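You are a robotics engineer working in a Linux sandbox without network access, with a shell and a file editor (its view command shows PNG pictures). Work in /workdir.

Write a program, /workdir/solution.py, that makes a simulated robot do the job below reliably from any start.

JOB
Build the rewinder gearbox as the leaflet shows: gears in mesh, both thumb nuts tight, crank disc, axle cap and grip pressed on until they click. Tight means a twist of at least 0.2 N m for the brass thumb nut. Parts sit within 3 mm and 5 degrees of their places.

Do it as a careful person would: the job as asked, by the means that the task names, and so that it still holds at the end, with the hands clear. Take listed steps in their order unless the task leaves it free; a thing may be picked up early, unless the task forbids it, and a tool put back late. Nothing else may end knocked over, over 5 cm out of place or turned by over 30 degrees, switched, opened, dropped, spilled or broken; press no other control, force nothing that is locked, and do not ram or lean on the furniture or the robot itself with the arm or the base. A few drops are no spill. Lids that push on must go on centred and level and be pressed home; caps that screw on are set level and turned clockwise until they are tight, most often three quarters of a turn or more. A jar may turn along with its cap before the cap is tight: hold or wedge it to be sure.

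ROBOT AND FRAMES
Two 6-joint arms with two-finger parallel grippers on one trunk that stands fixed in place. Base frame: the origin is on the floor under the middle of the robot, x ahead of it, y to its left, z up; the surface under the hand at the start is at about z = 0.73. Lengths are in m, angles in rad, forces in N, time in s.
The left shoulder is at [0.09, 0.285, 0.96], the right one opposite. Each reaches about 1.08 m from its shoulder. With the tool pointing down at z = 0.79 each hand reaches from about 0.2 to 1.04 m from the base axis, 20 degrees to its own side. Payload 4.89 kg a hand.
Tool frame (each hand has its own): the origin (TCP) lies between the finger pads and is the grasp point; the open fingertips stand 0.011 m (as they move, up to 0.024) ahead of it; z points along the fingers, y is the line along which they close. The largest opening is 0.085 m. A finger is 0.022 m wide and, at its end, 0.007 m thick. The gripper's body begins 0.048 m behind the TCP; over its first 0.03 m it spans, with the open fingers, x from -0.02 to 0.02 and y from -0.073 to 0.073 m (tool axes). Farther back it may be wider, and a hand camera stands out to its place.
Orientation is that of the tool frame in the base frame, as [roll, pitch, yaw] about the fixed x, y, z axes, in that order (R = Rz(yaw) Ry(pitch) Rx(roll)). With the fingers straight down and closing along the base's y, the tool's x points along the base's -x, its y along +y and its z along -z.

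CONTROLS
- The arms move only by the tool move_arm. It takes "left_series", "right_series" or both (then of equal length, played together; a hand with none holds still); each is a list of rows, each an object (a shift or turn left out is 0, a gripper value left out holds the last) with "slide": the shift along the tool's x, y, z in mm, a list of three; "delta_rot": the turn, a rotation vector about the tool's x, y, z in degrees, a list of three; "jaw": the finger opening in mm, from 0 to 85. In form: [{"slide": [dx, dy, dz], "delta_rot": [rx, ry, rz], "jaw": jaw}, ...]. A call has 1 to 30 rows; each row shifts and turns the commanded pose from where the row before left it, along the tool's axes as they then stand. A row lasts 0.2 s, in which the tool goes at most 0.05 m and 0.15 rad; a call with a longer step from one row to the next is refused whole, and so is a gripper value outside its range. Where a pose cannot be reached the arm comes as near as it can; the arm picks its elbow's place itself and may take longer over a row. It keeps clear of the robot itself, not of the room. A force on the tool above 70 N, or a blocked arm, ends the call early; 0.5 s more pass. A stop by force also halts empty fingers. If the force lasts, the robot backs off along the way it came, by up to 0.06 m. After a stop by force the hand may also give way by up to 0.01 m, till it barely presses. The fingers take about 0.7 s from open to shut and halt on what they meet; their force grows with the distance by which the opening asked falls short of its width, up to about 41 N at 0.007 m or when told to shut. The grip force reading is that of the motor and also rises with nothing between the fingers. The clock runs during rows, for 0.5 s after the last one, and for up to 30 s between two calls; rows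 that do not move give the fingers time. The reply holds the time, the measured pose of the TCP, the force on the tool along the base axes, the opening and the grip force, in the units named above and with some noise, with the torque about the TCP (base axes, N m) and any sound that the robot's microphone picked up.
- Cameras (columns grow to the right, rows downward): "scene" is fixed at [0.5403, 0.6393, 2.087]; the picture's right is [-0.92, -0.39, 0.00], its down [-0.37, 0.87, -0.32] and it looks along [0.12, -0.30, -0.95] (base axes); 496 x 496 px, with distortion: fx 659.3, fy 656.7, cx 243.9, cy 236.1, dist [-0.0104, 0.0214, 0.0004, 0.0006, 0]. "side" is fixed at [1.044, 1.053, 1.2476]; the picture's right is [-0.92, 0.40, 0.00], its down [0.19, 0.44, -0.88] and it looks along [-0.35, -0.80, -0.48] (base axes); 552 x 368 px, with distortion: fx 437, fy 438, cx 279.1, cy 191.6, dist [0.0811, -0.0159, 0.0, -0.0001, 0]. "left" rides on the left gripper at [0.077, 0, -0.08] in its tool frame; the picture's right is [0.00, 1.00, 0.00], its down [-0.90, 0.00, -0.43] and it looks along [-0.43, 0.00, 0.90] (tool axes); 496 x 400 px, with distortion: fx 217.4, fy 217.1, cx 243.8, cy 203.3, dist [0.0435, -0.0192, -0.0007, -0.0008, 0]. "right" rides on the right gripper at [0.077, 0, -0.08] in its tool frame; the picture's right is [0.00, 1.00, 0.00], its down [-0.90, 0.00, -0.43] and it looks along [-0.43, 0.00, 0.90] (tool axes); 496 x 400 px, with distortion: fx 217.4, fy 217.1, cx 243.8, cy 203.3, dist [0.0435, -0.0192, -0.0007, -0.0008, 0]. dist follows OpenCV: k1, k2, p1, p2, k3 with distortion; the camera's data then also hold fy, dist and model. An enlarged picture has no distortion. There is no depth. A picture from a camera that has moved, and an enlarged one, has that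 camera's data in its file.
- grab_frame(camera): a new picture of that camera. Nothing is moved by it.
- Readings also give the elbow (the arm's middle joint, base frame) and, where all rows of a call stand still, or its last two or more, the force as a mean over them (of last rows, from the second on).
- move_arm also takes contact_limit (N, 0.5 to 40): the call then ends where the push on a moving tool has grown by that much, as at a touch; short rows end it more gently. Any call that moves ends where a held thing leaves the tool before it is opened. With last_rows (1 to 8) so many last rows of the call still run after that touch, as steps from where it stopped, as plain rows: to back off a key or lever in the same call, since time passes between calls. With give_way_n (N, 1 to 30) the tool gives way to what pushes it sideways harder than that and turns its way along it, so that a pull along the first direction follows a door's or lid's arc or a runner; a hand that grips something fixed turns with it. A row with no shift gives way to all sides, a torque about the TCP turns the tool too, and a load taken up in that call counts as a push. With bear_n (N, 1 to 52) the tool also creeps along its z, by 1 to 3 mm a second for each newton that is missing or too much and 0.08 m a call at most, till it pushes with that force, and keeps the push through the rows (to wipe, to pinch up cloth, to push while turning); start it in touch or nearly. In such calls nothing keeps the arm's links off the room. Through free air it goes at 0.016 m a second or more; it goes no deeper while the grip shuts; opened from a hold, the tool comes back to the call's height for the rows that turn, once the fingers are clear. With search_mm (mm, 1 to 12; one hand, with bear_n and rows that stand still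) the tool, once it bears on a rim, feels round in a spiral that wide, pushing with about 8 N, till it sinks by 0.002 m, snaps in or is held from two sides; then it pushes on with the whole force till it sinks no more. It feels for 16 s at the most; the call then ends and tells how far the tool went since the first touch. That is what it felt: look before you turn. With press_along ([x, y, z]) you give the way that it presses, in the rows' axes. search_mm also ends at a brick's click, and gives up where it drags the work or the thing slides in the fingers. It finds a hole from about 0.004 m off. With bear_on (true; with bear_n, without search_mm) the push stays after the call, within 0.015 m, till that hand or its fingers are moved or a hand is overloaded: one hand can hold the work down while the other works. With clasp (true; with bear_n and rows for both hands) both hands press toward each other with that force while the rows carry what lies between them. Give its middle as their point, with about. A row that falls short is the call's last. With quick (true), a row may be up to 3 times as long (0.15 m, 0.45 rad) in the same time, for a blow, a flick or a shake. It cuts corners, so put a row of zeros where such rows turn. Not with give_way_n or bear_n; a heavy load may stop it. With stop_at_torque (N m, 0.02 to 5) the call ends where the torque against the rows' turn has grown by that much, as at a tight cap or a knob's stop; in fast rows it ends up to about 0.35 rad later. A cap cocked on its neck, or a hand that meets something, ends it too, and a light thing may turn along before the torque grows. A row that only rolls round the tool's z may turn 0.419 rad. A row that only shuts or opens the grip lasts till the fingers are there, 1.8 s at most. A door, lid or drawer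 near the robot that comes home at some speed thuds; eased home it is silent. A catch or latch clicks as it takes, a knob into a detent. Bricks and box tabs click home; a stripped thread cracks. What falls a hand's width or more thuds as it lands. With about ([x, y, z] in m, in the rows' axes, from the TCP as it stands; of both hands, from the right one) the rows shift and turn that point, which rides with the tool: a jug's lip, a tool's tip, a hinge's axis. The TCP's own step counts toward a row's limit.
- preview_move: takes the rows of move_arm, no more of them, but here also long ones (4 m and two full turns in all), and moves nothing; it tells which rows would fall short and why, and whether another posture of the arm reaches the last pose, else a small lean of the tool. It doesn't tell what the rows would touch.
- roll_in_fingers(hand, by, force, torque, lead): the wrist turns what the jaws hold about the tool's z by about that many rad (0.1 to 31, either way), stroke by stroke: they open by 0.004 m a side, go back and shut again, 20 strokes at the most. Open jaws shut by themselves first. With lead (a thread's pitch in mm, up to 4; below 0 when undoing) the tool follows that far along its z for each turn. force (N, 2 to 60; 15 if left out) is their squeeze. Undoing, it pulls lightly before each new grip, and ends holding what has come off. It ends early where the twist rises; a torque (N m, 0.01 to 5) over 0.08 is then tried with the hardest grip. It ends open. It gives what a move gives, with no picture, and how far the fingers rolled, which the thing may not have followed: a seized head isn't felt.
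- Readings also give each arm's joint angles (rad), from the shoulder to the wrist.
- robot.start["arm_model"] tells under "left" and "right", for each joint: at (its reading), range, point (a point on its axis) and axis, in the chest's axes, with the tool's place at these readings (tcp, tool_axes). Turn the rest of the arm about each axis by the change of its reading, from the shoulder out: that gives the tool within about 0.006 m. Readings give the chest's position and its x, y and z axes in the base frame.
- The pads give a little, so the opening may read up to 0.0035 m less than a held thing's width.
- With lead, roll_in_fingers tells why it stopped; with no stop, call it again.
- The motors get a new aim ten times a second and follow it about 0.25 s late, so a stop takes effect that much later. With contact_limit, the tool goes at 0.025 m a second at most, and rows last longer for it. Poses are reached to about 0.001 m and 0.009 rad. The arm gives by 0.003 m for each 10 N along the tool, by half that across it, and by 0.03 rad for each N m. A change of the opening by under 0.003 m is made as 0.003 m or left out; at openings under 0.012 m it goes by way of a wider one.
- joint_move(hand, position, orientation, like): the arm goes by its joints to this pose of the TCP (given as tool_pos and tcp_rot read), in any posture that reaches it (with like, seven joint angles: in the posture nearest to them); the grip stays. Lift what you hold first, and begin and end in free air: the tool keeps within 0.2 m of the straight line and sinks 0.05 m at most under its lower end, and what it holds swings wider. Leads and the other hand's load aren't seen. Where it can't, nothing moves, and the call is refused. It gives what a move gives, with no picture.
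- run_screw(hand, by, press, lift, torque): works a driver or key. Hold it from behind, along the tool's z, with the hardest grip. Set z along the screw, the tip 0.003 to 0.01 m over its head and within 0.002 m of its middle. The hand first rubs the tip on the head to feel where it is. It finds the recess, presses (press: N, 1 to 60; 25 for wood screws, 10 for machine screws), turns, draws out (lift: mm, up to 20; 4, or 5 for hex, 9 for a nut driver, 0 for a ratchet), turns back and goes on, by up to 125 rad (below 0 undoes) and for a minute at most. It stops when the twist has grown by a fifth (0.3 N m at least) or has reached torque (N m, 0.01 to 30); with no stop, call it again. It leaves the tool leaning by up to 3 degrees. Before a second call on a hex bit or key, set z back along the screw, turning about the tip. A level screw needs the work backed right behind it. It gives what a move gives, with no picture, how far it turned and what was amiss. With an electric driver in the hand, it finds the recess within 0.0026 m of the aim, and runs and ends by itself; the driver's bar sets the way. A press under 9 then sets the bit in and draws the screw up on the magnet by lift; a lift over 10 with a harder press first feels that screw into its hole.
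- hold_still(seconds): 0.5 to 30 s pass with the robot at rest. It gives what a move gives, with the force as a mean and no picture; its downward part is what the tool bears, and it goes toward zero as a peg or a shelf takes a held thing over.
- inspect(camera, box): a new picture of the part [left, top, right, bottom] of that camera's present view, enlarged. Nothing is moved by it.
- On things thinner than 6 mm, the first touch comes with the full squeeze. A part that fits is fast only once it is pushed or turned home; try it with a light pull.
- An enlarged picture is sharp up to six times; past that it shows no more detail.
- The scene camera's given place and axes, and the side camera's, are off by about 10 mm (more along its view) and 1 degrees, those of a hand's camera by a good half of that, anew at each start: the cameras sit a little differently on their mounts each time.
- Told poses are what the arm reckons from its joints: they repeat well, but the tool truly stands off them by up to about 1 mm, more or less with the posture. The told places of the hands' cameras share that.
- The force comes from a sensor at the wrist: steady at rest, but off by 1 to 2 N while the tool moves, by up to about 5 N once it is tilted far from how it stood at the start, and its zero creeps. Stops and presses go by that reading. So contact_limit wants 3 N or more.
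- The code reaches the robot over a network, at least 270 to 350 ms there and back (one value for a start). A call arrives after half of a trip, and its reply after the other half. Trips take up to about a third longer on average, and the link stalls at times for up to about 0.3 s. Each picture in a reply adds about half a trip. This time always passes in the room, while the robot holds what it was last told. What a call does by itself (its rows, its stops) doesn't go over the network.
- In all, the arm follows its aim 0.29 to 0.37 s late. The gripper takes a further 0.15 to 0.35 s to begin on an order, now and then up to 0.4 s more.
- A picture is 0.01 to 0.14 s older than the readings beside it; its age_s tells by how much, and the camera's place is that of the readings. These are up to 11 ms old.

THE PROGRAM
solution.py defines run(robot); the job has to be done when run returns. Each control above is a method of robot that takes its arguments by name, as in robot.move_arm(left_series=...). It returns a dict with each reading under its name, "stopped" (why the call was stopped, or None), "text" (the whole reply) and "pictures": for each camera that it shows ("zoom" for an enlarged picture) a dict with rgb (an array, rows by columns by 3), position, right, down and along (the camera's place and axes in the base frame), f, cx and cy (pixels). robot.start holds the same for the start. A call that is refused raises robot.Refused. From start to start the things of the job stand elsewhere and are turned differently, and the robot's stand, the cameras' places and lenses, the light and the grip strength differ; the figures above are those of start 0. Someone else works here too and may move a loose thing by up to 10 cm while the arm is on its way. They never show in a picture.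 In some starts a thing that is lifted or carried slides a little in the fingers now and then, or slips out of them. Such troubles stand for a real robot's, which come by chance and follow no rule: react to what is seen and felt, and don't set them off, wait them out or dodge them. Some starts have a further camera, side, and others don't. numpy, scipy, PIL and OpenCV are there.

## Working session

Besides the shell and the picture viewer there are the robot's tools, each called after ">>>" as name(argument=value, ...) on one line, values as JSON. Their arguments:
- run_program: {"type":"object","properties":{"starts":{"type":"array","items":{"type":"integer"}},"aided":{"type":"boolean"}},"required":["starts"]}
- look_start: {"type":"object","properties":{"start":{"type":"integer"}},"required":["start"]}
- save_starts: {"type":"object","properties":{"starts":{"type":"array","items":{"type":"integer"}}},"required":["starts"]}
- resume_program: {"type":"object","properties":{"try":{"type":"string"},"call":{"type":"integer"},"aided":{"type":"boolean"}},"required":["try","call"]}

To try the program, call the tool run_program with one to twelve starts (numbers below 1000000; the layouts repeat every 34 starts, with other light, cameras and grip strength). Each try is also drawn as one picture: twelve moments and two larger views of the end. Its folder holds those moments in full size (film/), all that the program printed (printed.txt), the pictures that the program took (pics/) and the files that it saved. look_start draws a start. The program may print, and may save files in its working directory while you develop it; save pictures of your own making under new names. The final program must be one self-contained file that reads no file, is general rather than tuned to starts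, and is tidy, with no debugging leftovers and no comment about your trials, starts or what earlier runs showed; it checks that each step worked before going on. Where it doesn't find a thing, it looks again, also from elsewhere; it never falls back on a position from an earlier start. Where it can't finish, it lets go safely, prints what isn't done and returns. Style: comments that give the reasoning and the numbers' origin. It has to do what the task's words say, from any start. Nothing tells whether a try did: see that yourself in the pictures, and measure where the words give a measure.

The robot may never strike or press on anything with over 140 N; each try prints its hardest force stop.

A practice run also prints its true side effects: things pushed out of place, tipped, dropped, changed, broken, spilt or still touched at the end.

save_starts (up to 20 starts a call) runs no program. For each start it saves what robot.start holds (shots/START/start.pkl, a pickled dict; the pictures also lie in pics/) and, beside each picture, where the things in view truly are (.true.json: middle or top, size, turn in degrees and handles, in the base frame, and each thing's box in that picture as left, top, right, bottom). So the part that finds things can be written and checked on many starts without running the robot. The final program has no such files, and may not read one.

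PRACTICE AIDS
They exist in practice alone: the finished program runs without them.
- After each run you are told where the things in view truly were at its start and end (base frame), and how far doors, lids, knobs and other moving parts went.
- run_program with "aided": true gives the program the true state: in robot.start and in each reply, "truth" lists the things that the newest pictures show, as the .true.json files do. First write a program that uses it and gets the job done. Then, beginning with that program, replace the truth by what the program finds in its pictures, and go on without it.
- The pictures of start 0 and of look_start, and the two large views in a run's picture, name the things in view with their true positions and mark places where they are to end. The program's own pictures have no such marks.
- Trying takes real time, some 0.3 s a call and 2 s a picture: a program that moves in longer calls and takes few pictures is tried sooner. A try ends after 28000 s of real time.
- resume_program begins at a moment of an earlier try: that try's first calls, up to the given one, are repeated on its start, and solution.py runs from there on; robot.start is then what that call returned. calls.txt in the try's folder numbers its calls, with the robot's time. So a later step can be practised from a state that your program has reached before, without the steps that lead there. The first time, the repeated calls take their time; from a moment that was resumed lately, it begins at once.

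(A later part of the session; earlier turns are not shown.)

```bash
cd /workdir && cat src/30_vision.py src/35_finding.py
```

```text
# ---------------------------------------------------------------------------
# Vision: pictures, a coarse search by templates and a fine fit to edges
# ---------------------------------------------------------------------------

# Hue (degrees), its tolerance, and the saturation range over which a pixel
# begins to count. Yellow and brass share the board's hue, so they need more
# saturation; the cutting mat is a bluer green (hue 150) than the gear.
HUES = {'red': (358, 11, 0.25, 0.45), 'orange': (19, 9, 0.40, 0.60), 'yellow': (47, 13, 0.50, 0.70),
        'brass': (40, 13, 0.48, 0.68), 'green': (122, 17, 0.15, 0.35), 'blue': (222, 16, 0.30, 0.50),
        'purple': (266, 20, 0.22, 0.42), 'tan': (42, 22, 0.08, 0.2)}


def ramp(x, low, high):
    return np.clip((x - low) / (high - low), 0, 1)


def likeness(rgb, tint):
    """How much each pixel looks like this material, from 0 to 1."""
    hue, saturation, value = cv2.split(cv2.cvtColor(rgb / np.float32(255), cv2.COLOR_RGB2HSV))
    if tint == 'white':
        return ramp(rgb[..., 2] / np.float32(255), 0.3, 0.9) * ramp(saturation, 0.3, 0.08)
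    if tint == 'black':
        return ramp(value, 0.42, 0.2) * ramp(saturation * value, 0.16, 0.08)
    if tint == 'grey':
        return ramp(saturation, 0.22, 0.12) * ramp(value, 0.72, 0.6) * ramp(value, 0.12, 0.22)
    centre, width, low, high = HUES[tint]
    off = np.abs((hue - centre + 180) % 360 - 180)
    return ramp(off, 1.4 * width, 0.8 * width) * ramp(saturation, low, high) * ramp(value, 0.05, 0.12)


class View:
    """A picture without distortion and its pinhole camera (x right, y down, z along)."""

    def __init__(self, rgb, camera, f, centre, told=None, screens=()):
        self.rgb = rgb
        self.camera = camera
        self.f = f
        self.centre = np.array(centre, float)
        self.told = told                 # the camera's pose before its mount error is taken out
        self.screens = list(screens)     # (shape, pose) of known things that may hide the subject
        self.known = np.ones(rgb.shape[:2], np.uint8)
        self._smooth = None

    def project(self, points):
        seen = self.camera.local(points)
        return self.centre + self.f * seen[..., :2] / np.maximum(seen[..., 2:], 1e-3)

    def on_plane(self, pixels, z):
        """Where the rays through these pixels meet the height z."""
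        flat = (np.asarray(pixels, float) - self.centre) / self.f
        ray = np.concatenate([flat, np.ones_like(flat[..., :1])], axis=-1) @ self.camera.R.T
        return self.camera.p + ray * (z - self.camera.p[2]) / ray[..., 2:]

    def covers(self, pixels, border=0):
        size = np.array(self.rgb.shape[1::-1]) - 1
        return ((pixels >= border) & (pixels <= size - border)).all(axis=-1)

    def matrix(self):
        lens = np.array([[self.f, 0, self.centre[0]], [0, self.f, self.centre[1]], [0, 0, 1]])
        return lens @ self.camera.R.T

    def smooth(self):
        if self._smooth is None:
            self._smooth = cv2.GaussianBlur(self.rgb.astype(np.float32), (0, 0), 0.8)
        return self._smooth

    def hidden(self, points):
        result = np.zeros(len(points), bool)
        for shape, pose in self.screens:
            result |= shape.hides(pose.local(points), pose.local(self.camera.p), 0.3 * MM)
        return result


def from_above(views, middle, half, grain, heading=0.0):
    """Pictures taken from one spot, redrawn for a camera there that looks straight down.

    A level thing then keeps its shape wherever it lies. The result spans
    middle +- half (x along heading), with grain metres to a pixel.
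    """
    camera = Pose(views[0].camera.p, turn(UP * heading) @ np.diag([1.0, -1, -1]))
    size = np.ceil(2 * np.broadcast_to(half, 2) / grain).astype(int)
    result = View(np.zeros((size[1], size[0], 3), np.uint8), camera,
                  (camera.p[2] - middle[2]) / grain, (0, 0), screens=views[0].screens)
    result.centre = (size - 1) / 2 - result.project(middle)
    result.known[:] = 0
    for view in views:
        shrink = grain * view.f / np.linalg.norm(middle - camera.p)
        source = cv2.GaussianBlur(view.rgb, (0, 0), max(0.3, 0.4 * shrink))
        warp = result.matrix() @ np.linalg.inv(view.matrix())
        inside = cv2.warpPerspective(255 * view.known, warp, tuple(size)) == 255
        drawn = cv2.warpPerspective(source, warp, tuple(size), borderMode=cv2.BORDER_REPLICATE)
        use = inside | (result.known == 0)
        result.rgb[use] = drawn[use]
        result.known[inside] = 1
    return result


def evidence(view, tint, grain):
    """Three maps for templates: edge direction (doubled angle, two maps) and the material."""
    image = np.log(cv2.GaussianBlur(view.rgb.astype(np.float32), (0, 0), 0.6) + 25)
    gx, gy = (cv2.Sobel(image, cv2.CV_32F, *order) / 8 for order in ((1, 0), (0, 1)))
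    xx, yy, xy = (gx * gx).mean(axis=2), (gy * gy).mean(axis=2), (gx * gy).mean(axis=2)
    # Faint and strong edges count alike once they stand above the picture's grain.
    scale = cv2.erode(view.known, np.ones((5, 5))) / (xx + yy + 0.035 ** 2)
    like = likeness(view.rgb, tint).astype(np.float32)
    contrast = (like - cv2.GaussianBlur(like, (0, 0), 3 * MM / grain)) * view.known
    maps = [cv2.GaussianBlur(m * scale, (0, 0), 0.8) for m in (xx - yy, 2 * xy)]
    return cv2.merge([*maps, contrast * np.float32(grain / MM)])


def outline(view, shape, pose, step, with_teeth=True):
    """The shape's visible edge points, their pixels and the edges' normals in the picture."""
    points, tangents = shape.edges(pose.local(view.camera.p), step, with_teeth)
    pixels = view.project(pose(points))
    along = view.project(pose(points + 0.1 * MM * tangents)) - pixels
    length = np.linalg.norm(along, axis=1) / (0.1 * MM * view.f / np.linalg.norm(pose.p - view.camera.p))
    keep = (length > 0.25) & ~view.hidden(pose(points))
    along = unit(along[keep])
    return points[keep], pixels[keep], np.c_[-along[:, 1], along[:, 0]], np.minimum(length[keep], 1.0)


def silhouette(view, shape, pose, size, corner=(0, 0)):
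    mask = np.zeros(size, np.uint8)
    for hull in shape.hulls:
        pixels = np.round((view.project(pose(hull)) - corner) * 8).astype(np.int32)
        cv2.fillConvexPoly(mask, cv2.convexHull(pixels), 1, shift=3)
    return mask


def template_scores(view, maps, shape, pose, grain):
    """Score of the posed shape for each pixel to which its middle could be shifted."""
    middle = view.project(pose(shape.middle))
    reach = int(np.abs(view.project(pose(shape.corners)) - middle).max()) + 3
    size = 2 * reach + 1
    step = max(1.2 * MM, 2 * grain)
    _, pixels, normals, lengths = outline(view, shape, pose, step, with_teeth=False)
    template = np.zeros((size, size, 3), np.float32)
    template[..., 2] = 2 * silhouette(view, shape, pose, (size, size), middle - reach)
    column, row = np.clip(np.round(pixels - middle + reach).astype(int), 0, size - 1).T
    weight = lengths * step / grain
    template[row, column, 0] = weight * (normals[:, 0] ** 2 - normals[:, 1] ** 2)
    template[row, column, 1] = weight * 2 * normals[:, 0] * normals[:, 1]
    scores = sum(cv2.filter2D(m, -1, t, borderType=cv2.BORDER_CONSTANT)
                 for m, t in zip(cv2.split(maps), cv2.split(template)))
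    # An edge that the template has and the picture lacks counts against it.
    return (scores - 0.25 * weight.sum()) * grain / MM


def search(views, shape, rotations, middle, span, floor=None, keep=5):
    """Poses at which the shape may stand, best first, with its middle within span of middle.

    floor (low, high) limits the height of the shape's lowest point.
    """
    grain = np.clip(shape.extent / 28, 0.4 * MM, 2 * MM)
    flats = [from_above([v], middle, span + 1.5 * shape.extent + 6 * MM, grain) for v in views]
    maps = [evidence(flat, shape.tint, grain) for flat in flats]
    steps = np.arange(-span, span + grain, 1.5 * grain)
    grid = middle + np.array(np.meshgrid(steps, steps, steps[np.abs(steps) < 16 * MM])).reshape(3, -1).T
    cells = [np.clip(np.round(flat.project(grid)).astype(int), 0, flat.rgb.shape[0] - 1).T for flat in flats]
    found = []
    for R in rotations:
        pose = Pose(middle - R @ shape.middle, R)
        allowed = np.ones(len(grid), bool)
        if floor is not None:
            lowest = grid[:, 2] - middle[2] + pose(shape.corners)[:, 2].min()
            allowed = (lowest > floor[0]) & (lowest < floor[1])
        if allowed.any():
            total = sum(template_scores(flat, m, shape, pose, grain)[row, column]
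                        for flat, m, (column, row) in zip(flats, maps, cells))
            best = np.argmax(np.where(allowed, total, -np.inf))
            found.append((total[best], pose.shifted(grid[best] - middle)))
    return [pose for _, pose in sorted(found, key=lambda f: -f[0])[:keep]]


def scan(view, shape, rotations, middle, half, heading=0.0, keep=4):
    """The best (score, pose) pairs of the shape in one view, with its middle at the height of middle."""
    grain = np.clip(np.sqrt(shape.extent * MM) / 5, 0.7 * MM, 4 * MM)
    flat = from_above([view], middle, np.add(half, 1.3 * shape.extent), grain, heading)
    maps = evidence(flat, shape.tint, grain)
    scores = np.array([template_scores(flat, maps, shape, Pose(middle - R @ shape.middle, R), grain)
                       for R in rotations])
    best = scores.max(axis=0)
    rows, columns = np.nonzero((best == cv2.dilate(best, np.ones((9, 9)))) & (best > 0))
    places = flat.on_plane(np.c_[columns, rows], middle[2])
    inside = (np.abs((places - middle) @ turn(UP * heading))[:, :2] <= half).all(axis=1)
    found = []
    for k in np.argsort(np.where(inside, -best[rows, columns], np.inf))[:min(keep, inside.sum())]:
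        R = rotations[scores[:, rows[k], columns[k]].argmax()]
        found.append((best[rows[k], columns[k]], Pose(places[k] - R @ shape.middle, R)))
    return found


def edge_matches(view, shape, pose, reach, step):
    """For each model edge point, the nearest clear edge of the picture within reach (m).

    Returns model points, matched pixels, normals, and weights (0 where there is none).
    """
    points, pixels, normals, lengths = outline(view, shape, pose, step)
    radius = max(2.5, reach * view.f / np.linalg.norm(pose(shape.middle) - view.camera.p))
    keep = view.covers(pixels, radius + 4)
    points, pixels, normals, lengths = points[keep], pixels[keep], normals[keep], lengths[keep]
    if not len(points):
        return points, pixels, normals, lengths, lengths
    offsets = np.arange(-np.ceil(radius) - 2, np.ceil(radius) + 2.5)
    along = np.c_[normals[:, 1], -normals[:, 0]]
    strips = []
    for side in (-1.5, 0, 1.5):
        at = (pixels + side * along)[:, None] + offsets[None, :, None] * normals[:, None]
        strips.append(cv2.remap(view.smooth(), at.astype(np.float32), None, cv2.INTER_LINEAR))
    profile = np.mean(strips, axis=0)
    across = np.linalg.norm(profile[:, 2:] - profile[:, :-2], axis=2) / 2
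    lengthwise = np.linalg.norm(strips[2] - strips[0], axis=2)[:, 1:-1] / 3
    before, here, after = across[:, :-2], across[:, 1:-1], across[:, 2:]
    # A peak must be sharp, above the noise, and of an edge that runs the model's way.
    noise = 2.0 + 0.012 * np.linalg.norm(profile[:, 2:-2], axis=2)
    clear = here ** 2 / (here ** 2 + noise ** 2) * ramp(lengthwise[:, 1:-1] / (here + 1e-3), 0.8, 0.4)
    clear *= (here > before) & (here >= after)
    offsets = offsets[2:-2]
    merit = clear * (here + 1e-3) ** 0.2 * np.exp(-0.5 * (offsets / (0.7 * radius)) ** 2)
    pick = np.arange(len(points)), merit.argmax(axis=1)
    bend = np.minimum(before[pick] - 2 * here[pick] + after[pick], -1e-6)
    shift = offsets[pick[1]] + np.clip(0.5 * (before[pick] - after[pick]) / bend, -0.5, 0.5)
    return points, pixels + shift[:, None] * normals, normals, clear[pick] * lengths, lengths


def misfit(view, pose, points, pixels, normals):
    """Distances (m, at the part) of the projected model points from their matched edges."""
    world = pose(points)
    return ((view.project(world) - pixels) * normals).sum(axis=1) * view.camera.local(world)[:, 2] / view.f


class Fit:
    """A pose with the share and the length (mm) of the model's edges that the pictures confirm."""

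    def __init__(self, pose, share, length, colour):
        self.pose, self.share, self.length, self.colour = pose, share, length, colour
        self.score = length * (1 - 0.35 / max(share, 0.01))


def refine(views, shape, pose, reaches=(2.0, 1.2, 0.7, 0.4, 0.3), stiffness=None):
    """Fit the pose to the edges in all views, with a window (mm) that narrows each round.

    stiffness (6 x 6, for a shift of the middle and a turn about it, world axes)
    holds the pose to where it began, in units of one edge point.
    """
    step = max(0.8 * MM, shape.extent / 40)
    stiffness = np.zeros((6, 6)) if stiffness is None else stiffness
    scale = np.r_[np.ones(3), np.full(3, shape.extent)]
    moved = np.zeros(6)
    for reach in np.array(reaches) * MM:
        matches = [edge_matches(view, shape, pose, reach, step) for view in views]
        for _ in range(3):
            middle = pose(shape.middle)
            normal, pull = np.diag(0.02 * scale ** 2) + stiffness, -stiffness @ moved
            for view, (points, pixels, normals, weights, _) in zip(views, matches):
                error = misfit(view, pose, points, pixels, normals)
                flat = (pixels - view.centre) / view.f
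                slope = np.c_[normals, -(normals * flat).sum(axis=1)] @ view.camera.R.T
                jacobian = np.c_[slope, np.cross(pose(points) - middle, slope)]
                weights = weights / (1 + (error / (0.5 * reach)) ** 2) ** 2
                normal += jacobian.T @ (jacobian * weights[:, None])
                pull -= jacobian.T @ (error * weights)
            change = np.linalg.solve(normal, pull)
            moved += change
            pose = pose.turned(turn(change[3:]), middle).shifted(change[:3])
    return judge(views, shape, pose, step)


def judge(views, shape, pose, step):
    confirmed, expected, colours = 0.0, 1e-9, []
    for view in views:
        points, pixels, normals, weights, lengths = edge_matches(view, shape, pose, 0.5 * MM, step)
        pixel = np.linalg.norm(pose.p - view.camera.p) / view.f
        error = misfit(view, pose, points, pixels, normals) / max(0.25 * MM, 0.8 * pixel)
        confirmed += (weights * np.exp(-0.5 * error ** 2)).sum()
        expected += lengths.sum()
        inside = silhouette(view, shape, pose, view.rgb.shape[:2])
        for screen in view.screens:
            if np.linalg.norm(screen[1].p - view.camera.p) < np.linalg.norm(pose.p - view.camera.p):
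                inside &= 1 - silhouette(view, *screen, inside.shape)
        colours.append(view.rgb[::3, ::3][inside[::3, ::3] > 0])
    colours = np.vstack(colours)
    colour = float(likeness(colours[None], shape.tint).mean()) if len(colours) else 0.0
    return Fit(pose, confirmed / expected, confirmed * step / MM, colour)


# ---------------------------------------------------------------------------
# Finding things in pictures
# ---------------------------------------------------------------------------

HALF_TURN = turn(UP * np.pi)


def spins(step, end=360):
    """Rotations about the upright, step degrees apart."""
    return [turn(UP * a * DEG) for a in np.arange(0, end, step)]


def tilts(step, low, high):
    """Rotations that spread a part's axis evenly between two angles (degrees) from the upright."""
    return [turn(level(a) * tilt * DEG) for tilt in np.arange(low, high + 1, step)
            for a in np.linspace(0, 2 * np.pi, max(1, round(360 * np.sin(tilt * DEG) / step)), endpoint=False)]


def stiff(shift, tilt, axes=np.eye(3)):
    """Stiffness for refine from how far (mm, degrees) the pose may be off along and about these axes.

    The edges of one picture share much of their error, so each counts as 0.5 mm off.
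    """
    weights = (0.5 * MM / np.r_[np.multiply(shift, MM), np.multiply(tilt, DEG)]) ** 2
    frame = np.kron(np.eye(2), axes)
    return frame @ np.diag(weights) @ frame.T


ON_THE_LEVEL = stiff((50, 50, 0.01), (0.01, 0.01, 50))


def best(fits):
    return max(fits, key=lambda fit: fit.score)


def dot_likeness(views, pose, dots):
    """How well the pictures show these (tint, place in mm) dots of a thing at pose."""
    total = 0.0
    for view, (tint, place) in itertools.product(views, dots):
        pixels = view.project(pose(circle(*place[:2], 1.5, place[2], 8)[0] * MM))
        if view.covers(pixels).all():
            column, row = np.round(pixels).astype(int).T
            total += likeness(view.rgb[row, column][None], tint).mean()
    return total


def right_way_round(views, kind, pose):
    """The base and the bridge have the same outline when turned end for end; their dots tell."""
    dots = [(tint, (x, -30, 8)) for tint, x in zip(DOT_TINTS, PINS)] if kind is BASE else [
        ('blue', (68.8, 0, 6)), ('black', (PINS[3], 4.5, 6)), ('black', (PINS[3], -4.5, 6))]
    return max((pose, pose @ Pose(R=HALF_TURN)), key=lambda p: dot_likeness(views, p, dots))


def find_board(whole, tiles):
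    """The board in the scene camera's frame, with its y toward the leaflet, away from the arm."""
    middle = whole.on_plane(whole.centre, TABLE_HEIGHT)
    guesses = scan(whole, BOARD, spins(2, 180), middle, (0.3, 0.3), keep=2)
    if not guesses:
        return None
    fit = best(refine([whole], BOARD, pose, (16, 10, 6, 4), stiff((30, 30, 5), (0.3, 0.3, 9)))
               for _, pose in guesses)
    pose = refine(tiles, BOARD, fit.pose, (6, 4, 2.5, 1.5, 1), stiff((30, 30, 10), (0.7, 0.7, 9))).pose
    if pose.R[:, 1] @ (pose.p - SHOULDER) < 0:
        pose = pose @ Pose(R=HALF_TURN)
    return pose if fit.share > 0.3 else None


def find_long(view, kind, board, lift):
    """The base or the bridge, lying level at lift over the board's top."""
    middle = board((0, 0, BOARD.height + lift + kind.height / 2))
    guesses = scan(view, kind, spins(2, 180 if kind is BRIDGE else 360), middle, (0.35, 0.2),
                   bearing(board.R[:, 0]), keep=3)
    fits = []
    for _, pose in guesses:
        pose = refine([view], kind, pose, (6, 4, 2.5, 1.5), ON_THE_LEVEL).pose
        fits.append(refine([view], kind, right_way_round([view], kind, pose), (1.5, 1), ON_THE_LEVEL))
    return sorted(fits, key=lambda fit: -fit.score)


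def resting_ways(kind):
    """The orientations to scan for. Flat parts look much the same when they lean."""
    if kind is DISC:
        return spins(60)
    if kind.teeth:
        return [np.eye(3)]
    if kind is NUT:
        return [np.eye(3)] + tilts(45, 55, 55)
    return [np.eye(3)] + [R @ turn(EY * np.pi / 2) for R in spins(20, 180)]


def sightings(view, kind, board, patches):
    """(score, pose) of the likely places of a small part, in patches (middle, half) of the board's frame."""
    found = []
    for middle, half in patches:
        for _, group in itertools.groupby(resting_ways(kind), lambda R: round(R[2, 2], 2)):
            group = list(group)
            rise = -((kind.corners - kind.middle) @ group[0][2]).min()
            for score, pose in scan(view, kind, group, board(np.r_[middle, BOARD.height + rise]), half,
                                    bearing(board.R[:, 0])):
                # Beside the board it stands lower, and so farther along the ray.
                ray = pose(kind.middle) - view.camera.p
                if (np.abs(board.local(pose(kind.middle))[:2]) > BOARD.boxes[0, 2:4]).any():
                    pose = pose.shifted(ray * BOARD.height / -ray[2])
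                found.append((score, pose))
    return sorted(found, key=lambda f: -f[0])


def fit_mount(looks, mount, base):
    """The hand camera's error on its mount, and the base's pose, that explain all looks at the base.

    A look is a view and its edge matches. Turning the hand about its own axis
    tells the mount's shift across that axis, leaning it tells the shift along it.
    """
    def posed(x):
        return Pose(x[:3], turn(x[3:6])), Pose(base.p + x[6:9], turn(x[9:]) @ base.R)

    def errors(x):
        mount, base = posed(x)
        found = [x[:3] / (0.01 / MM), x[3:6] / (0.02 / MM)]
        for view, (points, pixels, normals, weights, _) in looks:
            view.camera = view.told @ mount
            found.append(misfit(view, base, points, pixels, normals) * weights)
        return np.concatenate(found) / MM

    x = np.r_[mount.p, turn_vector(mount.R), np.zeros(6)]
    x = least_squares(errors, x, x_scale=0.01, max_nfev=6).x
    x = least_squares(errors, x, x_scale=0.01, loss='soft_l1', f_scale=0.2, max_nfev=12).x
    return (*posed(x), float(np.median(np.abs(errors(x)))) * MM)
```

```bash
cd /workdir && cat src/40_arm.py src/50_bench.py
```

```text
# ---------------------------------------------------------------------------
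# The arm: its reach, the room that the hand takes, and its moves
# ---------------------------------------------------------------------------

class Trouble(Exception):
    """A move or a look did not work out; the caller looks again and makes a new try."""


SHOULDER = np.array([0.06, 0.42, 0.96])   # the left arm's first axis (arm_model), at chest height
DOWNWARD = np.diag([-1.0, 1, -1])         # fingers down, the hand's camera toward the base's -x
# The hand's camera as the robot tells it, in the tool's frame, and its lens.
HAND_CAMERA = Pose(np.array([76.8, 0, -79.55]) * MM, turn(-EY * 25.5 * DEG) @ turn(UP * np.pi / 2))
OPEN = 85 * MM


def pointing(heading, tilt=(0, 0, 0)):
    """Tool axes: pointing down with the camera opposite to heading, then tilted (rotation vector)."""
    return turn(tilt) @ turn(UP * heading) @ DOWNWARD


def tilt_and_heading(R):
    tilt = swing(-UP, R[:, 2])
    return turn_vector(tilt), bearing(-(tilt.T @ R)[:, 0])


class Posture:
    """The left arm's wrist for a tool pose. The three link lengths are those of arm_model."""

    def __init__(self, tool):
        self.wrist = tool.p - 0.242 * tool.axis
        out = self.wrist - SHOULDER
        self.azimuth = bearing(out) + np.arcsin(min(0.134 / np.hypot(*out[:2]), 1))
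        across = level(self.azimuth + np.pi / 2)
        link = unit(np.cross(tool.axis, across))
        self.bend = self.wrist - 0.1 * link
        self.forearm = self.bend + 0.134 * across
        self.stretch = np.linalg.norm(self.forearm - SHOULDER)
        self.roll = np.arctan2(np.cross(link, tool.R[:, 0]) @ tool.axis, -tool.R[:, 0] @ link)
        self.inward = -tool.axis @ level(self.azimuth)

    def possible(self, spare=0.0):
        """The straight arm is 0.817 m long; the last joint turns 3.05 rad either way."""
        return (0.24 + spare < self.stretch < 0.812 - spare and abs(self.roll) < 2.9 - 20 * spare
                and self.inward < 0.6)


def blend(start, end, step, turn_step):
    """Poses after start up to end, on a straight line, turning the way the wrist allows."""
    (tilt0, heading0), (tilt1, heading1) = tilt_and_heading(start.R), tilt_and_heading(end.R)
    a, b = Posture(start), Posture(end)
    allowed = b.roll - a.roll + b.azimuth - a.azimuth
    sweep = allowed + wrap(heading1 - heading0 - allowed)
    count = max(np.linalg.norm(end.p - start.p) / step, (abs(sweep) + np.linalg.norm(tilt1 - tilt0)) / turn_step)
    return [Pose(start.p + s * (end.p - start.p), pointing(heading0 + s * sweep, tilt0 + s * (tilt1 - tilt0)))
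            for s in np.linspace(0, 1, int(count) + 2)[1:]]


def fingertip(opening):
    """How far the tips stand ahead of the TCP: they swing on links 57 mm long."""
    return np.sqrt((57.15 * MM) ** 2 - (opening / 2 - 5.3 * MM) ** 2) - 32.4 * MM


@functools.lru_cache(maxsize=None)
def hand_shape(opening_mm):
    """Body, pads, their backs and the knuckles, in the tool's frame."""
    gap, tip = opening_mm / 2, fingertip(opening_mm * MM) / MM
    boxes = [(0, 0, 21, 73, -80, -48), (0, 0, 38, 42, -150, -80), (-45, 0, 13, 14, -122, -81)]
    for side in (-1, 1):
        boxes += [(0, side * (gap + 3.6), 11, 3.6, tip - 37.5, tip),
                  (0, side * (gap + 10), 8, 3.5, tip - 45, tip - 5),
                  (0, side * (gap + 16), 20, 16, -48, tip - 36)]
    return Shape('black', boxes=boxes)


@functools.lru_cache(maxsize=None)
def hand_balls(opening_mm):
    """Centres and radii of balls that cover the hand: fine on the fingers, coarse farther back."""
    centres, radii = [], []
    camera_and_bracket = np.array([(86, 0, 19, 16, -116, -77), (52, 0, 18, 12, -125, -95)]) * MM
    for x, y, a, b, z0, z1 in [*hand_shape(opening_mm).boxes, *camera_and_bracket]:
        step = 3.7 * MM if a < 12 * MM else 9 * MM if z1 > -0.079 else 16 * MM
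        low, high = np.array([x - a, y - b, z0]), np.array([x + a, y + b, z1])
        axes = [np.linspace(p, q, int(np.ceil((q - p) / step)) + 1) for p, q in zip(low, high)]
        grid = np.array(np.meshgrid(*axes)).reshape(3, -1).T
        skin = grid[(np.isclose(grid, low) | np.isclose(grid, high)).any(axis=1)]
        centres.append(skin)
        radii.append(np.full(len(skin), 0.0 if a < 12 * MM else 0.4 * step))
    return np.vstack(centres), np.concatenate(radii)


def arm_balls(tool, opening):
    """Balls (base frame) that cover the hand, the wrist and the end of the forearm."""
    centres, radii = hand_balls(round(opening / MM))
    at = Posture(tool)
    joints = [tool.p - 0.16 * tool.axis, at.wrist, at.bend, at.forearm, 0.7 * at.forearm + 0.3 * SHOULDER]
    links = np.vstack([np.linspace(a, b, 5) for a, b in zip(joints, joints[1:])])
    return np.vstack([tool(centres), links]), np.concatenate([radii, np.full(len(links), 0.062)])


class Arm:
    """Moves by poses. The controls take steps from the commanded pose, so that is kept as aim."""

    def __init__(self, robot, side):
        self.robot, self.side = robot, side
        self.read(robot.start)
        self.aim = self.pose

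    def read(self, reply):
        turned = Rotation.from_euler('xyz', reply[f'{self.side}_tcp_rot']).as_matrix()
        self.pose = Pose(reply[f'{self.side}_tool_pos'], turned)
        self.force = np.array(reply[f'{self.side}_wrist_force'])
        self.moment = np.array(reply[f'{self.side}_moment'])
        self.opening = reply[f'{self.side}_width']
        self.stopped, self.text = reply['stopped'], reply['text']

    def play(self, path, jaw=None, **options):
        """One row for each pose. Returns whether all of them ran."""
        for first in range(0, len(path), 30):
            rows = []
            for pose in path[first:first + 30]:
                rows.append({'slide': (self.aim.local(pose.p) / MM).tolist(),
                             'delta_rot': (turn_vector(self.aim.R.T @ pose.R) / DEG).tolist()})
                self.aim = pose
            if jaw is not None:
                rows[0]['jaw'] = float(np.clip(jaw / MM, 0, 85))
            self.read(self.robot.move_arm(**{f'{self.side}_series': rows}, **options))
            if self.stopped or 'bear_n' in options:
                self.aim = self.pose
            if self.stopped:
                return False
        return True

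    def move(self, *goals, jaw=None, step=0.04):
        """Through free air, by way of each goal. A row may be 0.05 m and 0.15 rad long."""
        path = []
        for goal in goals:
            path += blend(path[-1] if path else self.aim, goal, step, 0.135)
        if not self.play(path + path[-1:], jaw):
            raise Trouble(self.stopped)
        # At rest in free air the readings lie within 1 mm of the aim. What is
        # beyond that is an error of the kept aim; below it, it is mostly noise.
        off, askew = self.pose.p - self.aim.p, turn_vector(self.pose.R @ self.aim.R.T)
        far = np.linalg.norm(off) > 1.2 * MM or np.linalg.norm(askew) > 0.008
        share = 1.0 if far else 0.3
        self.aim = Pose(self.aim.p + share * off, turn(share * askew) @ self.aim.R)
        return not far

    def go(self, *goals, **how):
        """Like move, but makes sure that the last goal is reached."""
        if not (self.move(*goals, **how) or self.move(goals[-1], **how) or self.move(goals[-1], **how)):
            raise Trouble('the arm does not get there')

    def feel(self, shift, limit, step=3 * MM):
        """Go straight by shift, or till the push has grown by limit. Returns the way left to go."""
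        start, length = self.aim, np.linalg.norm(shift)
        path = [start.shifted(s * shift) for s in np.linspace(0, 1, int(length / step) + 2)[1:]]
        if self.play(path, contact_limit=limit):
            return 0.0
        if 'as much as was asked' not in self.stopped:
            raise Trouble(self.stopped)
        # After a touch the commanded pose stays on the line, as far along as the tool got.
        gone = (self.pose.p - start.p) @ unit(shift)
        self.aim = start.shifted(gone * unit(shift))
        return max(length - gone, 0.01 * MM)

    def set_jaw(self, opening):
        self.play([self.aim], jaw=opening)


# ---------------------------------------------------------------------------
# The bench: where everything is, and how much room that leaves the hand
# ---------------------------------------------------------------------------

class Thing:
    """A part at a pose. It is sure once it has been seen from close by."""

    def __init__(self, kind, pose, sure=True):
        self.kind, self.pose, self.sure = kind, pose, sure

    @property
    def middle(self):
        return self.pose(self.kind.middle)

    @property
    def margin(self):
        """The room to leave: close views are good to 0.5 mm, the scene camera's to about 6 mm."""
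        return (1.2 if self.sure else 12 if self.kind is LEAFLET else 6) * MM

    @property
    def tilt(self):
        return angle_between(self.pose.axis, UP)


class Bench:
    def __init__(self, board, base):
        self.board, self.base = Thing(BOARD, board), Thing(BASE, base)
        self.rests = []
        self.loose = []
        self.mounted = []

    @property
    def table(self):
        return self.board.pose.p[2]

    @property
    def top(self):
        return self.table + BOARD.height

    def things(self):
        leaflet = Thing(LEAFLET, self.board.pose @ LEAFLET_FOOT, sure=False)
        return [self.board, leaflet, self.base, *self.rests, *self.mounted, *self.loose]

    def near(self, point, distance):
        return [t for t in self.things() if t.kind.distance(t.pose.local(point)) < distance]

    def base_is_at(self, pose):
        change = pose @ self.base.pose.inverse()
        for thing in [self.base, *self.mounted]:
            thing.pose = change @ thing.pose

    def gaps(self, centres, radii=0.0, skip=(), floor=True, enough=20 * MM):
        """The room that each ball has beyond the things' margins, up to enough."""
        radii = np.broadcast_to(radii, centres.shape[:-1])
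        gaps = np.full(radii.shape, enough)
        if floor:
            gaps = np.minimum(gaps, centres[..., 2] - radii - self.table - self.board.margin)
        for thing in self.things():
            if thing in skip or (thing is self.board and not floor):
                continue
            local = thing.pose.local(centres)
            reach = (radii + enough + thing.margin)[..., None]
            near = ((local > thing.kind.low - reach) & (local < thing.kind.high + reach)).all(axis=-1)
            if near.any():
                gaps[near] = np.minimum(gaps[near], thing.kind.distance(local[near]) - radii[near] - thing.margin)
        return gaps

    def room(self, tool, opening, **how):
        return self.gaps(*arm_balls(tool, opening), **how).min()

    def free_spots(self, skip=()):
        """Places on the board, the best first: roomy, near the base, and in reach from straight above."""
        x, y = np.meshgrid(np.arange(-310, 311, 20), np.arange(-115, 86, 20))
        spots = self.board.pose(np.c_[x.ravel() * MM, y.ravel() * MM, np.full(x.size, BOARD.height)])
        out = np.linalg.norm((spots - SHOULDER)[:, :2], axis=1)
        spots = spots[(out > 0.42) & (out < 0.86)]
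        room = self.gaps(spots + UP * 8 * MM, skip=skip, floor=False, enough=70 * MM)
        worth = room - 0.05 * np.linalg.norm(spots - self.base.middle, axis=1)
        return spots[np.argsort(-worth)]


# ---------------------------------------------------------------------------
# Planning: how to take a part, and where to set it down
# ---------------------------------------------------------------------------

BACK_OFF = 40 * MM                    # the last stretch to a part runs along the fingers
LEANS = (-56 * DEG, 36 * DEG)         # beyond these the hand's body, or its camera, meets the table


def backed(tool, distance):
    return tool.shifted(-distance * tool.axis)


def leaning(heading, lean):
    """Tool axes, turned about the closing line; a positive lean lowers the hand's camera."""
    return pointing(heading) @ turn(-EY * lean)


def finger_ends(opening, width):
    """The corners of the fingers' ends at this opening, as far ahead as they get on closing to width."""
    gap, tip = opening / 2, fingertip(width)
    ends = [(x * MM, side * (gap + y * MM), tip) for x in (-11, -4, 4, 11) for y in (0, 7) for side in (-1, 1)]
    backs = [(x * MM, side * (gap + 13.5 * MM), tip - 5 * MM) for x in (-8, 8) for side in (-1, 1)]
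    return np.array(ends + backs)


class Grasp:
    """A tool pose on a part. lean is the tool's lean for setting the part down again."""

    def __init__(self, tool, width, lean, cost):
        self.tool, self.width, self.lean, self.cost = tool, width, lean, cost
        self.opening = min(width + 12 * MM, OPEN)


def grasp_turns(thing, straight):
    """Tool axes, with the part's width between the pads, for all ways to take it from above."""
    kind, axis = thing.kind, thing.pose.axis
    first = thing.pose.R[:, 1] if thing.tilt < 3 * DEG or kind.tint == 'grey' else unit(np.cross(axis, UP))
    leans = [0] if straight else np.arange(-180, 180, 7.5) * DEG
    ways = [(turn(axis * spin * DEG) @ first, -axis, kind.width)
            for spin in range(0, 360, 180 if kind.tint == 'grey' else 15)]
    if not straight and abs(axis[2]) < 0.4 and kind.height > kind.width / 2:
        # A tube that lies along the board's edge leaves room for a finger only at its ends.
        ways += [(side * axis, unit(axis * axis[2] - UP), kind.height) for side in (-1, 1)]
    for (closing, along, width), lean in itertools.product(ways, leans):
        z = turn(closing * lean) @ along
        if angle_between(z, -UP) <= -LEANS[0] and abs(closing[2]) < 0.55:
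            yield np.c_[np.cross(closing, z), closing, z], width


def landing(thing, axis):
    """For a part whose axis lies so in the tool: (tool lean, longest fall, cost) to set it down.

    The hand can turn a part by about 90 degrees between taking it and setting it down. So
    one that lies is stood up in one go, and one that is upside down is first laid on its side.
    """
    if abs(axis[1]) > 0.7:
        return 0.0, 5 * MM, 70
    if thing.kind.reversible and axis[2] > 0:
        axis = -axis
    wanted = np.arctan2(-axis[0], -axis[2])
    lean = np.clip(wanted, *LEANS)
    if abs(wanted - lean) <= thing.kind.steadiness + 2 * DEG:
        return lean, MM + thing.kind.steadiness / DEG * MM / 4, abs(wanted - lean) / (4 * DEG)
    wanted -= np.sign(wanted) * np.pi / 2
    lean = np.clip(wanted, *LEANS)
    return lean, 6 * MM, (30 if thing.tilt > 110 * DEG else 60) + abs(wanted - lean) / DEG


def grasps(bench, thing, straight):
    """Grasps that the fingertips have room for, the best first. A straight one is along the part's axis."""
    kind = thing.kind
    anchor = thing.pose((0, 0, kind.band.mean()))
    band = thing.pose(np.outer(np.linspace(*kind.band, 9), UP)) - anchor
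    aside, depth = (a.ravel() * MM for a in np.meshgrid([0] if straight else [0, -3, 3, -6, 6],
                                                        np.arange(-12, 14, 0.5 if straight else 1)))
    found = []
    for R, width in grasp_turns(thing, straight):
        tip = fingertip(width)
        places = np.c_[aside, 0 * aside, tip - depth]        # of the anchor, in the tool's frame
        tool = Pose(anchor - R @ (0, 0, tip), R)
        if not (Posture(tool).possible(0.003) and Posture(backed(tool, BACK_OFF)).possible(0.003)):
            continue
        # The hold is the length of the line of touch that lies well within the pads (22 mm wide).
        touch = places[:, None] + band @ R
        inside = np.minimum(11 * MM - np.abs(touch[..., 0]), tip - touch[..., 2])
        hold = ramp(inside, 0, 4 * MM).mean(axis=1) * (np.ptp(kind.band) if width == kind.width else 6 * MM)
        lean, longest, cost = (0.0, np.inf, 0.0) if straight else landing(thing, thing.pose.axis @ R)
        ends = finger_ends(min(width + 12 * MM, OPEN), width)
        up = leaning(0, lean)[2]
        fall = ((thing.pose(kind.corners) - anchor) @ R @ up).min() + places @ up - (ends @ up).min() + MM
        fall = np.maximum(fall, 0) * (not straight)
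        costs = cost + (fall - 0.8 * np.minimum(hold, 14 * MM) + 0.15 * np.abs(aside) + 0.03 * depth) / MM
        able = np.nonzero((hold > 2.2 * MM) & (fall <= longest))[0]
        able = able[bench.gaps(anchor + (ends - places[able, None]) @ R.T, skip=[thing]).min(axis=1) >= 0]
        if len(able):
            k = able[costs[able].argmin()]
            tool = Pose(anchor - R @ places[k], R)
            effort = (angle_between(tool.axis, -UP) + abs(lean)) / (12 * DEG) + 0.3 * Posture(tool).roll ** 2
            found.append(Grasp(tool, width, lean, costs[k] + effort))
    return sorted(found, key=lambda grasp: grasp.cost)


def approach_room(bench, thing, grasp):
    """The room beside other things on the way in, or less than 0 where the hand would touch anything."""
    stations = [backed(grasp.tool, d * MM) for d in (0, 8, 16, 28, 40)]
    if bench.room(grasp.tool, grasp.width, skip=[thing]) < -0.2 * MM:
        return -1
    if any(bench.room(tool, grasp.opening) < -0.2 * MM for tool in stations):
        return -1
    return min(bench.room(tool, grasp.opening, skip=[thing], floor=False) for tool in stations[:3])


def plan_grasp(bench, thing, straight, onward, whim):
    """The best grasp, or None. onward(grasp) is the cost of what follows it, or None if that can't be done.

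    whim() adds a little chance, so that a grasp that has failed is not simply repeated.
    """
    good = []
    for grasp in grasps(bench, thing, straight):
        if len(good) >= 12 or (good and grasp.cost > good[0][1].cost + 12):
            break
        room = approach_room(bench, thing, grasp)
        further = onward(grasp) if room >= 0 else None
        if further is not None:
            good.append((grasp.cost + further + 0.6 * max(8 - room / MM, 0) + whim(), grasp))
    return min(good, key=lambda g: g[0])[1] if good else None


def plan_set_down(bench, kind, held, width, lean, skip=()):
    """A tool pose at which the held part, or else a fingertip, just meets a free place on the board."""
    opening = min(width + 12 * MM, OPEN)
    for spot, room in itertools.product(bench.free_spots(skip)[:60:2], (8 * MM,)):
        outward = Posture(Pose(spot, DOWNWARD)).azimuth
        for turned in np.array([90, -90, 60, -60, 120, -120, 30, -30, 0, 150, -150]) * DEG:
            R = leaning(outward + (turned if abs(lean) > 10 * DEG else turned - np.pi / 2), lean)
            lowest = min((held(kind.corners) @ R[2]).min(), (finger_ends(opening, width) @ R[2]).min() - MM)
            tool = Pose(spot - R @ held(kind.middle) * (1, 1, 0) - UP * lowest, R)
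            stations = [tool, backed(tool, BACK_OFF), tool.shifted(UP * BACK_OFF)]
            if (all(Posture(s).possible(0.01) for s in stations) and bench.room(tool, opening, skip=skip) > -MM
                    and all(bench.room(s, opening, skip=skip, floor=False) > room for s in stations)):
                return tool
    return None


class Seat:
    """Where a part belongs: on the pin at x along the base, with its foot and that pin's tip at these heights."""

    def __init__(self, kind, x, foot, tip):
        self.kind = kind
        self.place = Pose(np.array([x, 0, foot]) * MM)
        self.rise = (tip - foot) * MM
        self.carrier = None       # the part that bears the pin, if that is not the base

    def pose(self, bench):
        return (self.carrier or bench.base).pose @ self.place


def plan_seating(bench, seat, held, width):
    """(cost, the part's pose in its seat, the height at which to let go) for the best turn of the hand."""
    pose, opening, options = seat.pose(bench), min(width + 8 * MM, OPEN), []
    held = Pose(held.p, swing(held.axis, -UP) @ held.R)
    start = bearing(bench.base.pose.R[:, 1]) - bearing((pose.R @ held.R.T)[:, 1])
    for spin in start + np.arange(0, 360, 15) * DEG if seat.kind.round else [0.0]:
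        turned = pose.turned(turn(UP * spin), pose.p)
        tool = turned @ held.inverse()
        if not all(Posture(tool.shifted(UP * z)).possible(0.004) for z in (0, seat.rise + 25 * MM)):
            continue
        # The camera sees most of the base when the fingers close across it.
        across = abs(tool.R[:, 1] @ bench.base.pose.R[:, 1])
        options.append((8 * (1 - across) + 0.3 * Posture(tool).roll ** 2, turned, tool))
    found = None
    for cost, turned, tool in sorted(options, key=lambda o: o[0]):
        if found and cost > found[0]:
            break
        height = None
        for lift in np.arange(np.ceil(seat.rise / MM / 2) * 2, -1, -2) * MM:
            if min(bench.room(tool.shifted(UP * lift), w) for w in (width, opening)) < 0:
                break
            height = lift
        # To be let go, the part must be well on its pin.
        if height is not None and height <= max(seat.rise - 12 * MM, 0):
            if not found or cost + 0.3 * height / MM < found[0]:
                found = (cost + 0.3 * height / MM, turned, height)
    return found
```

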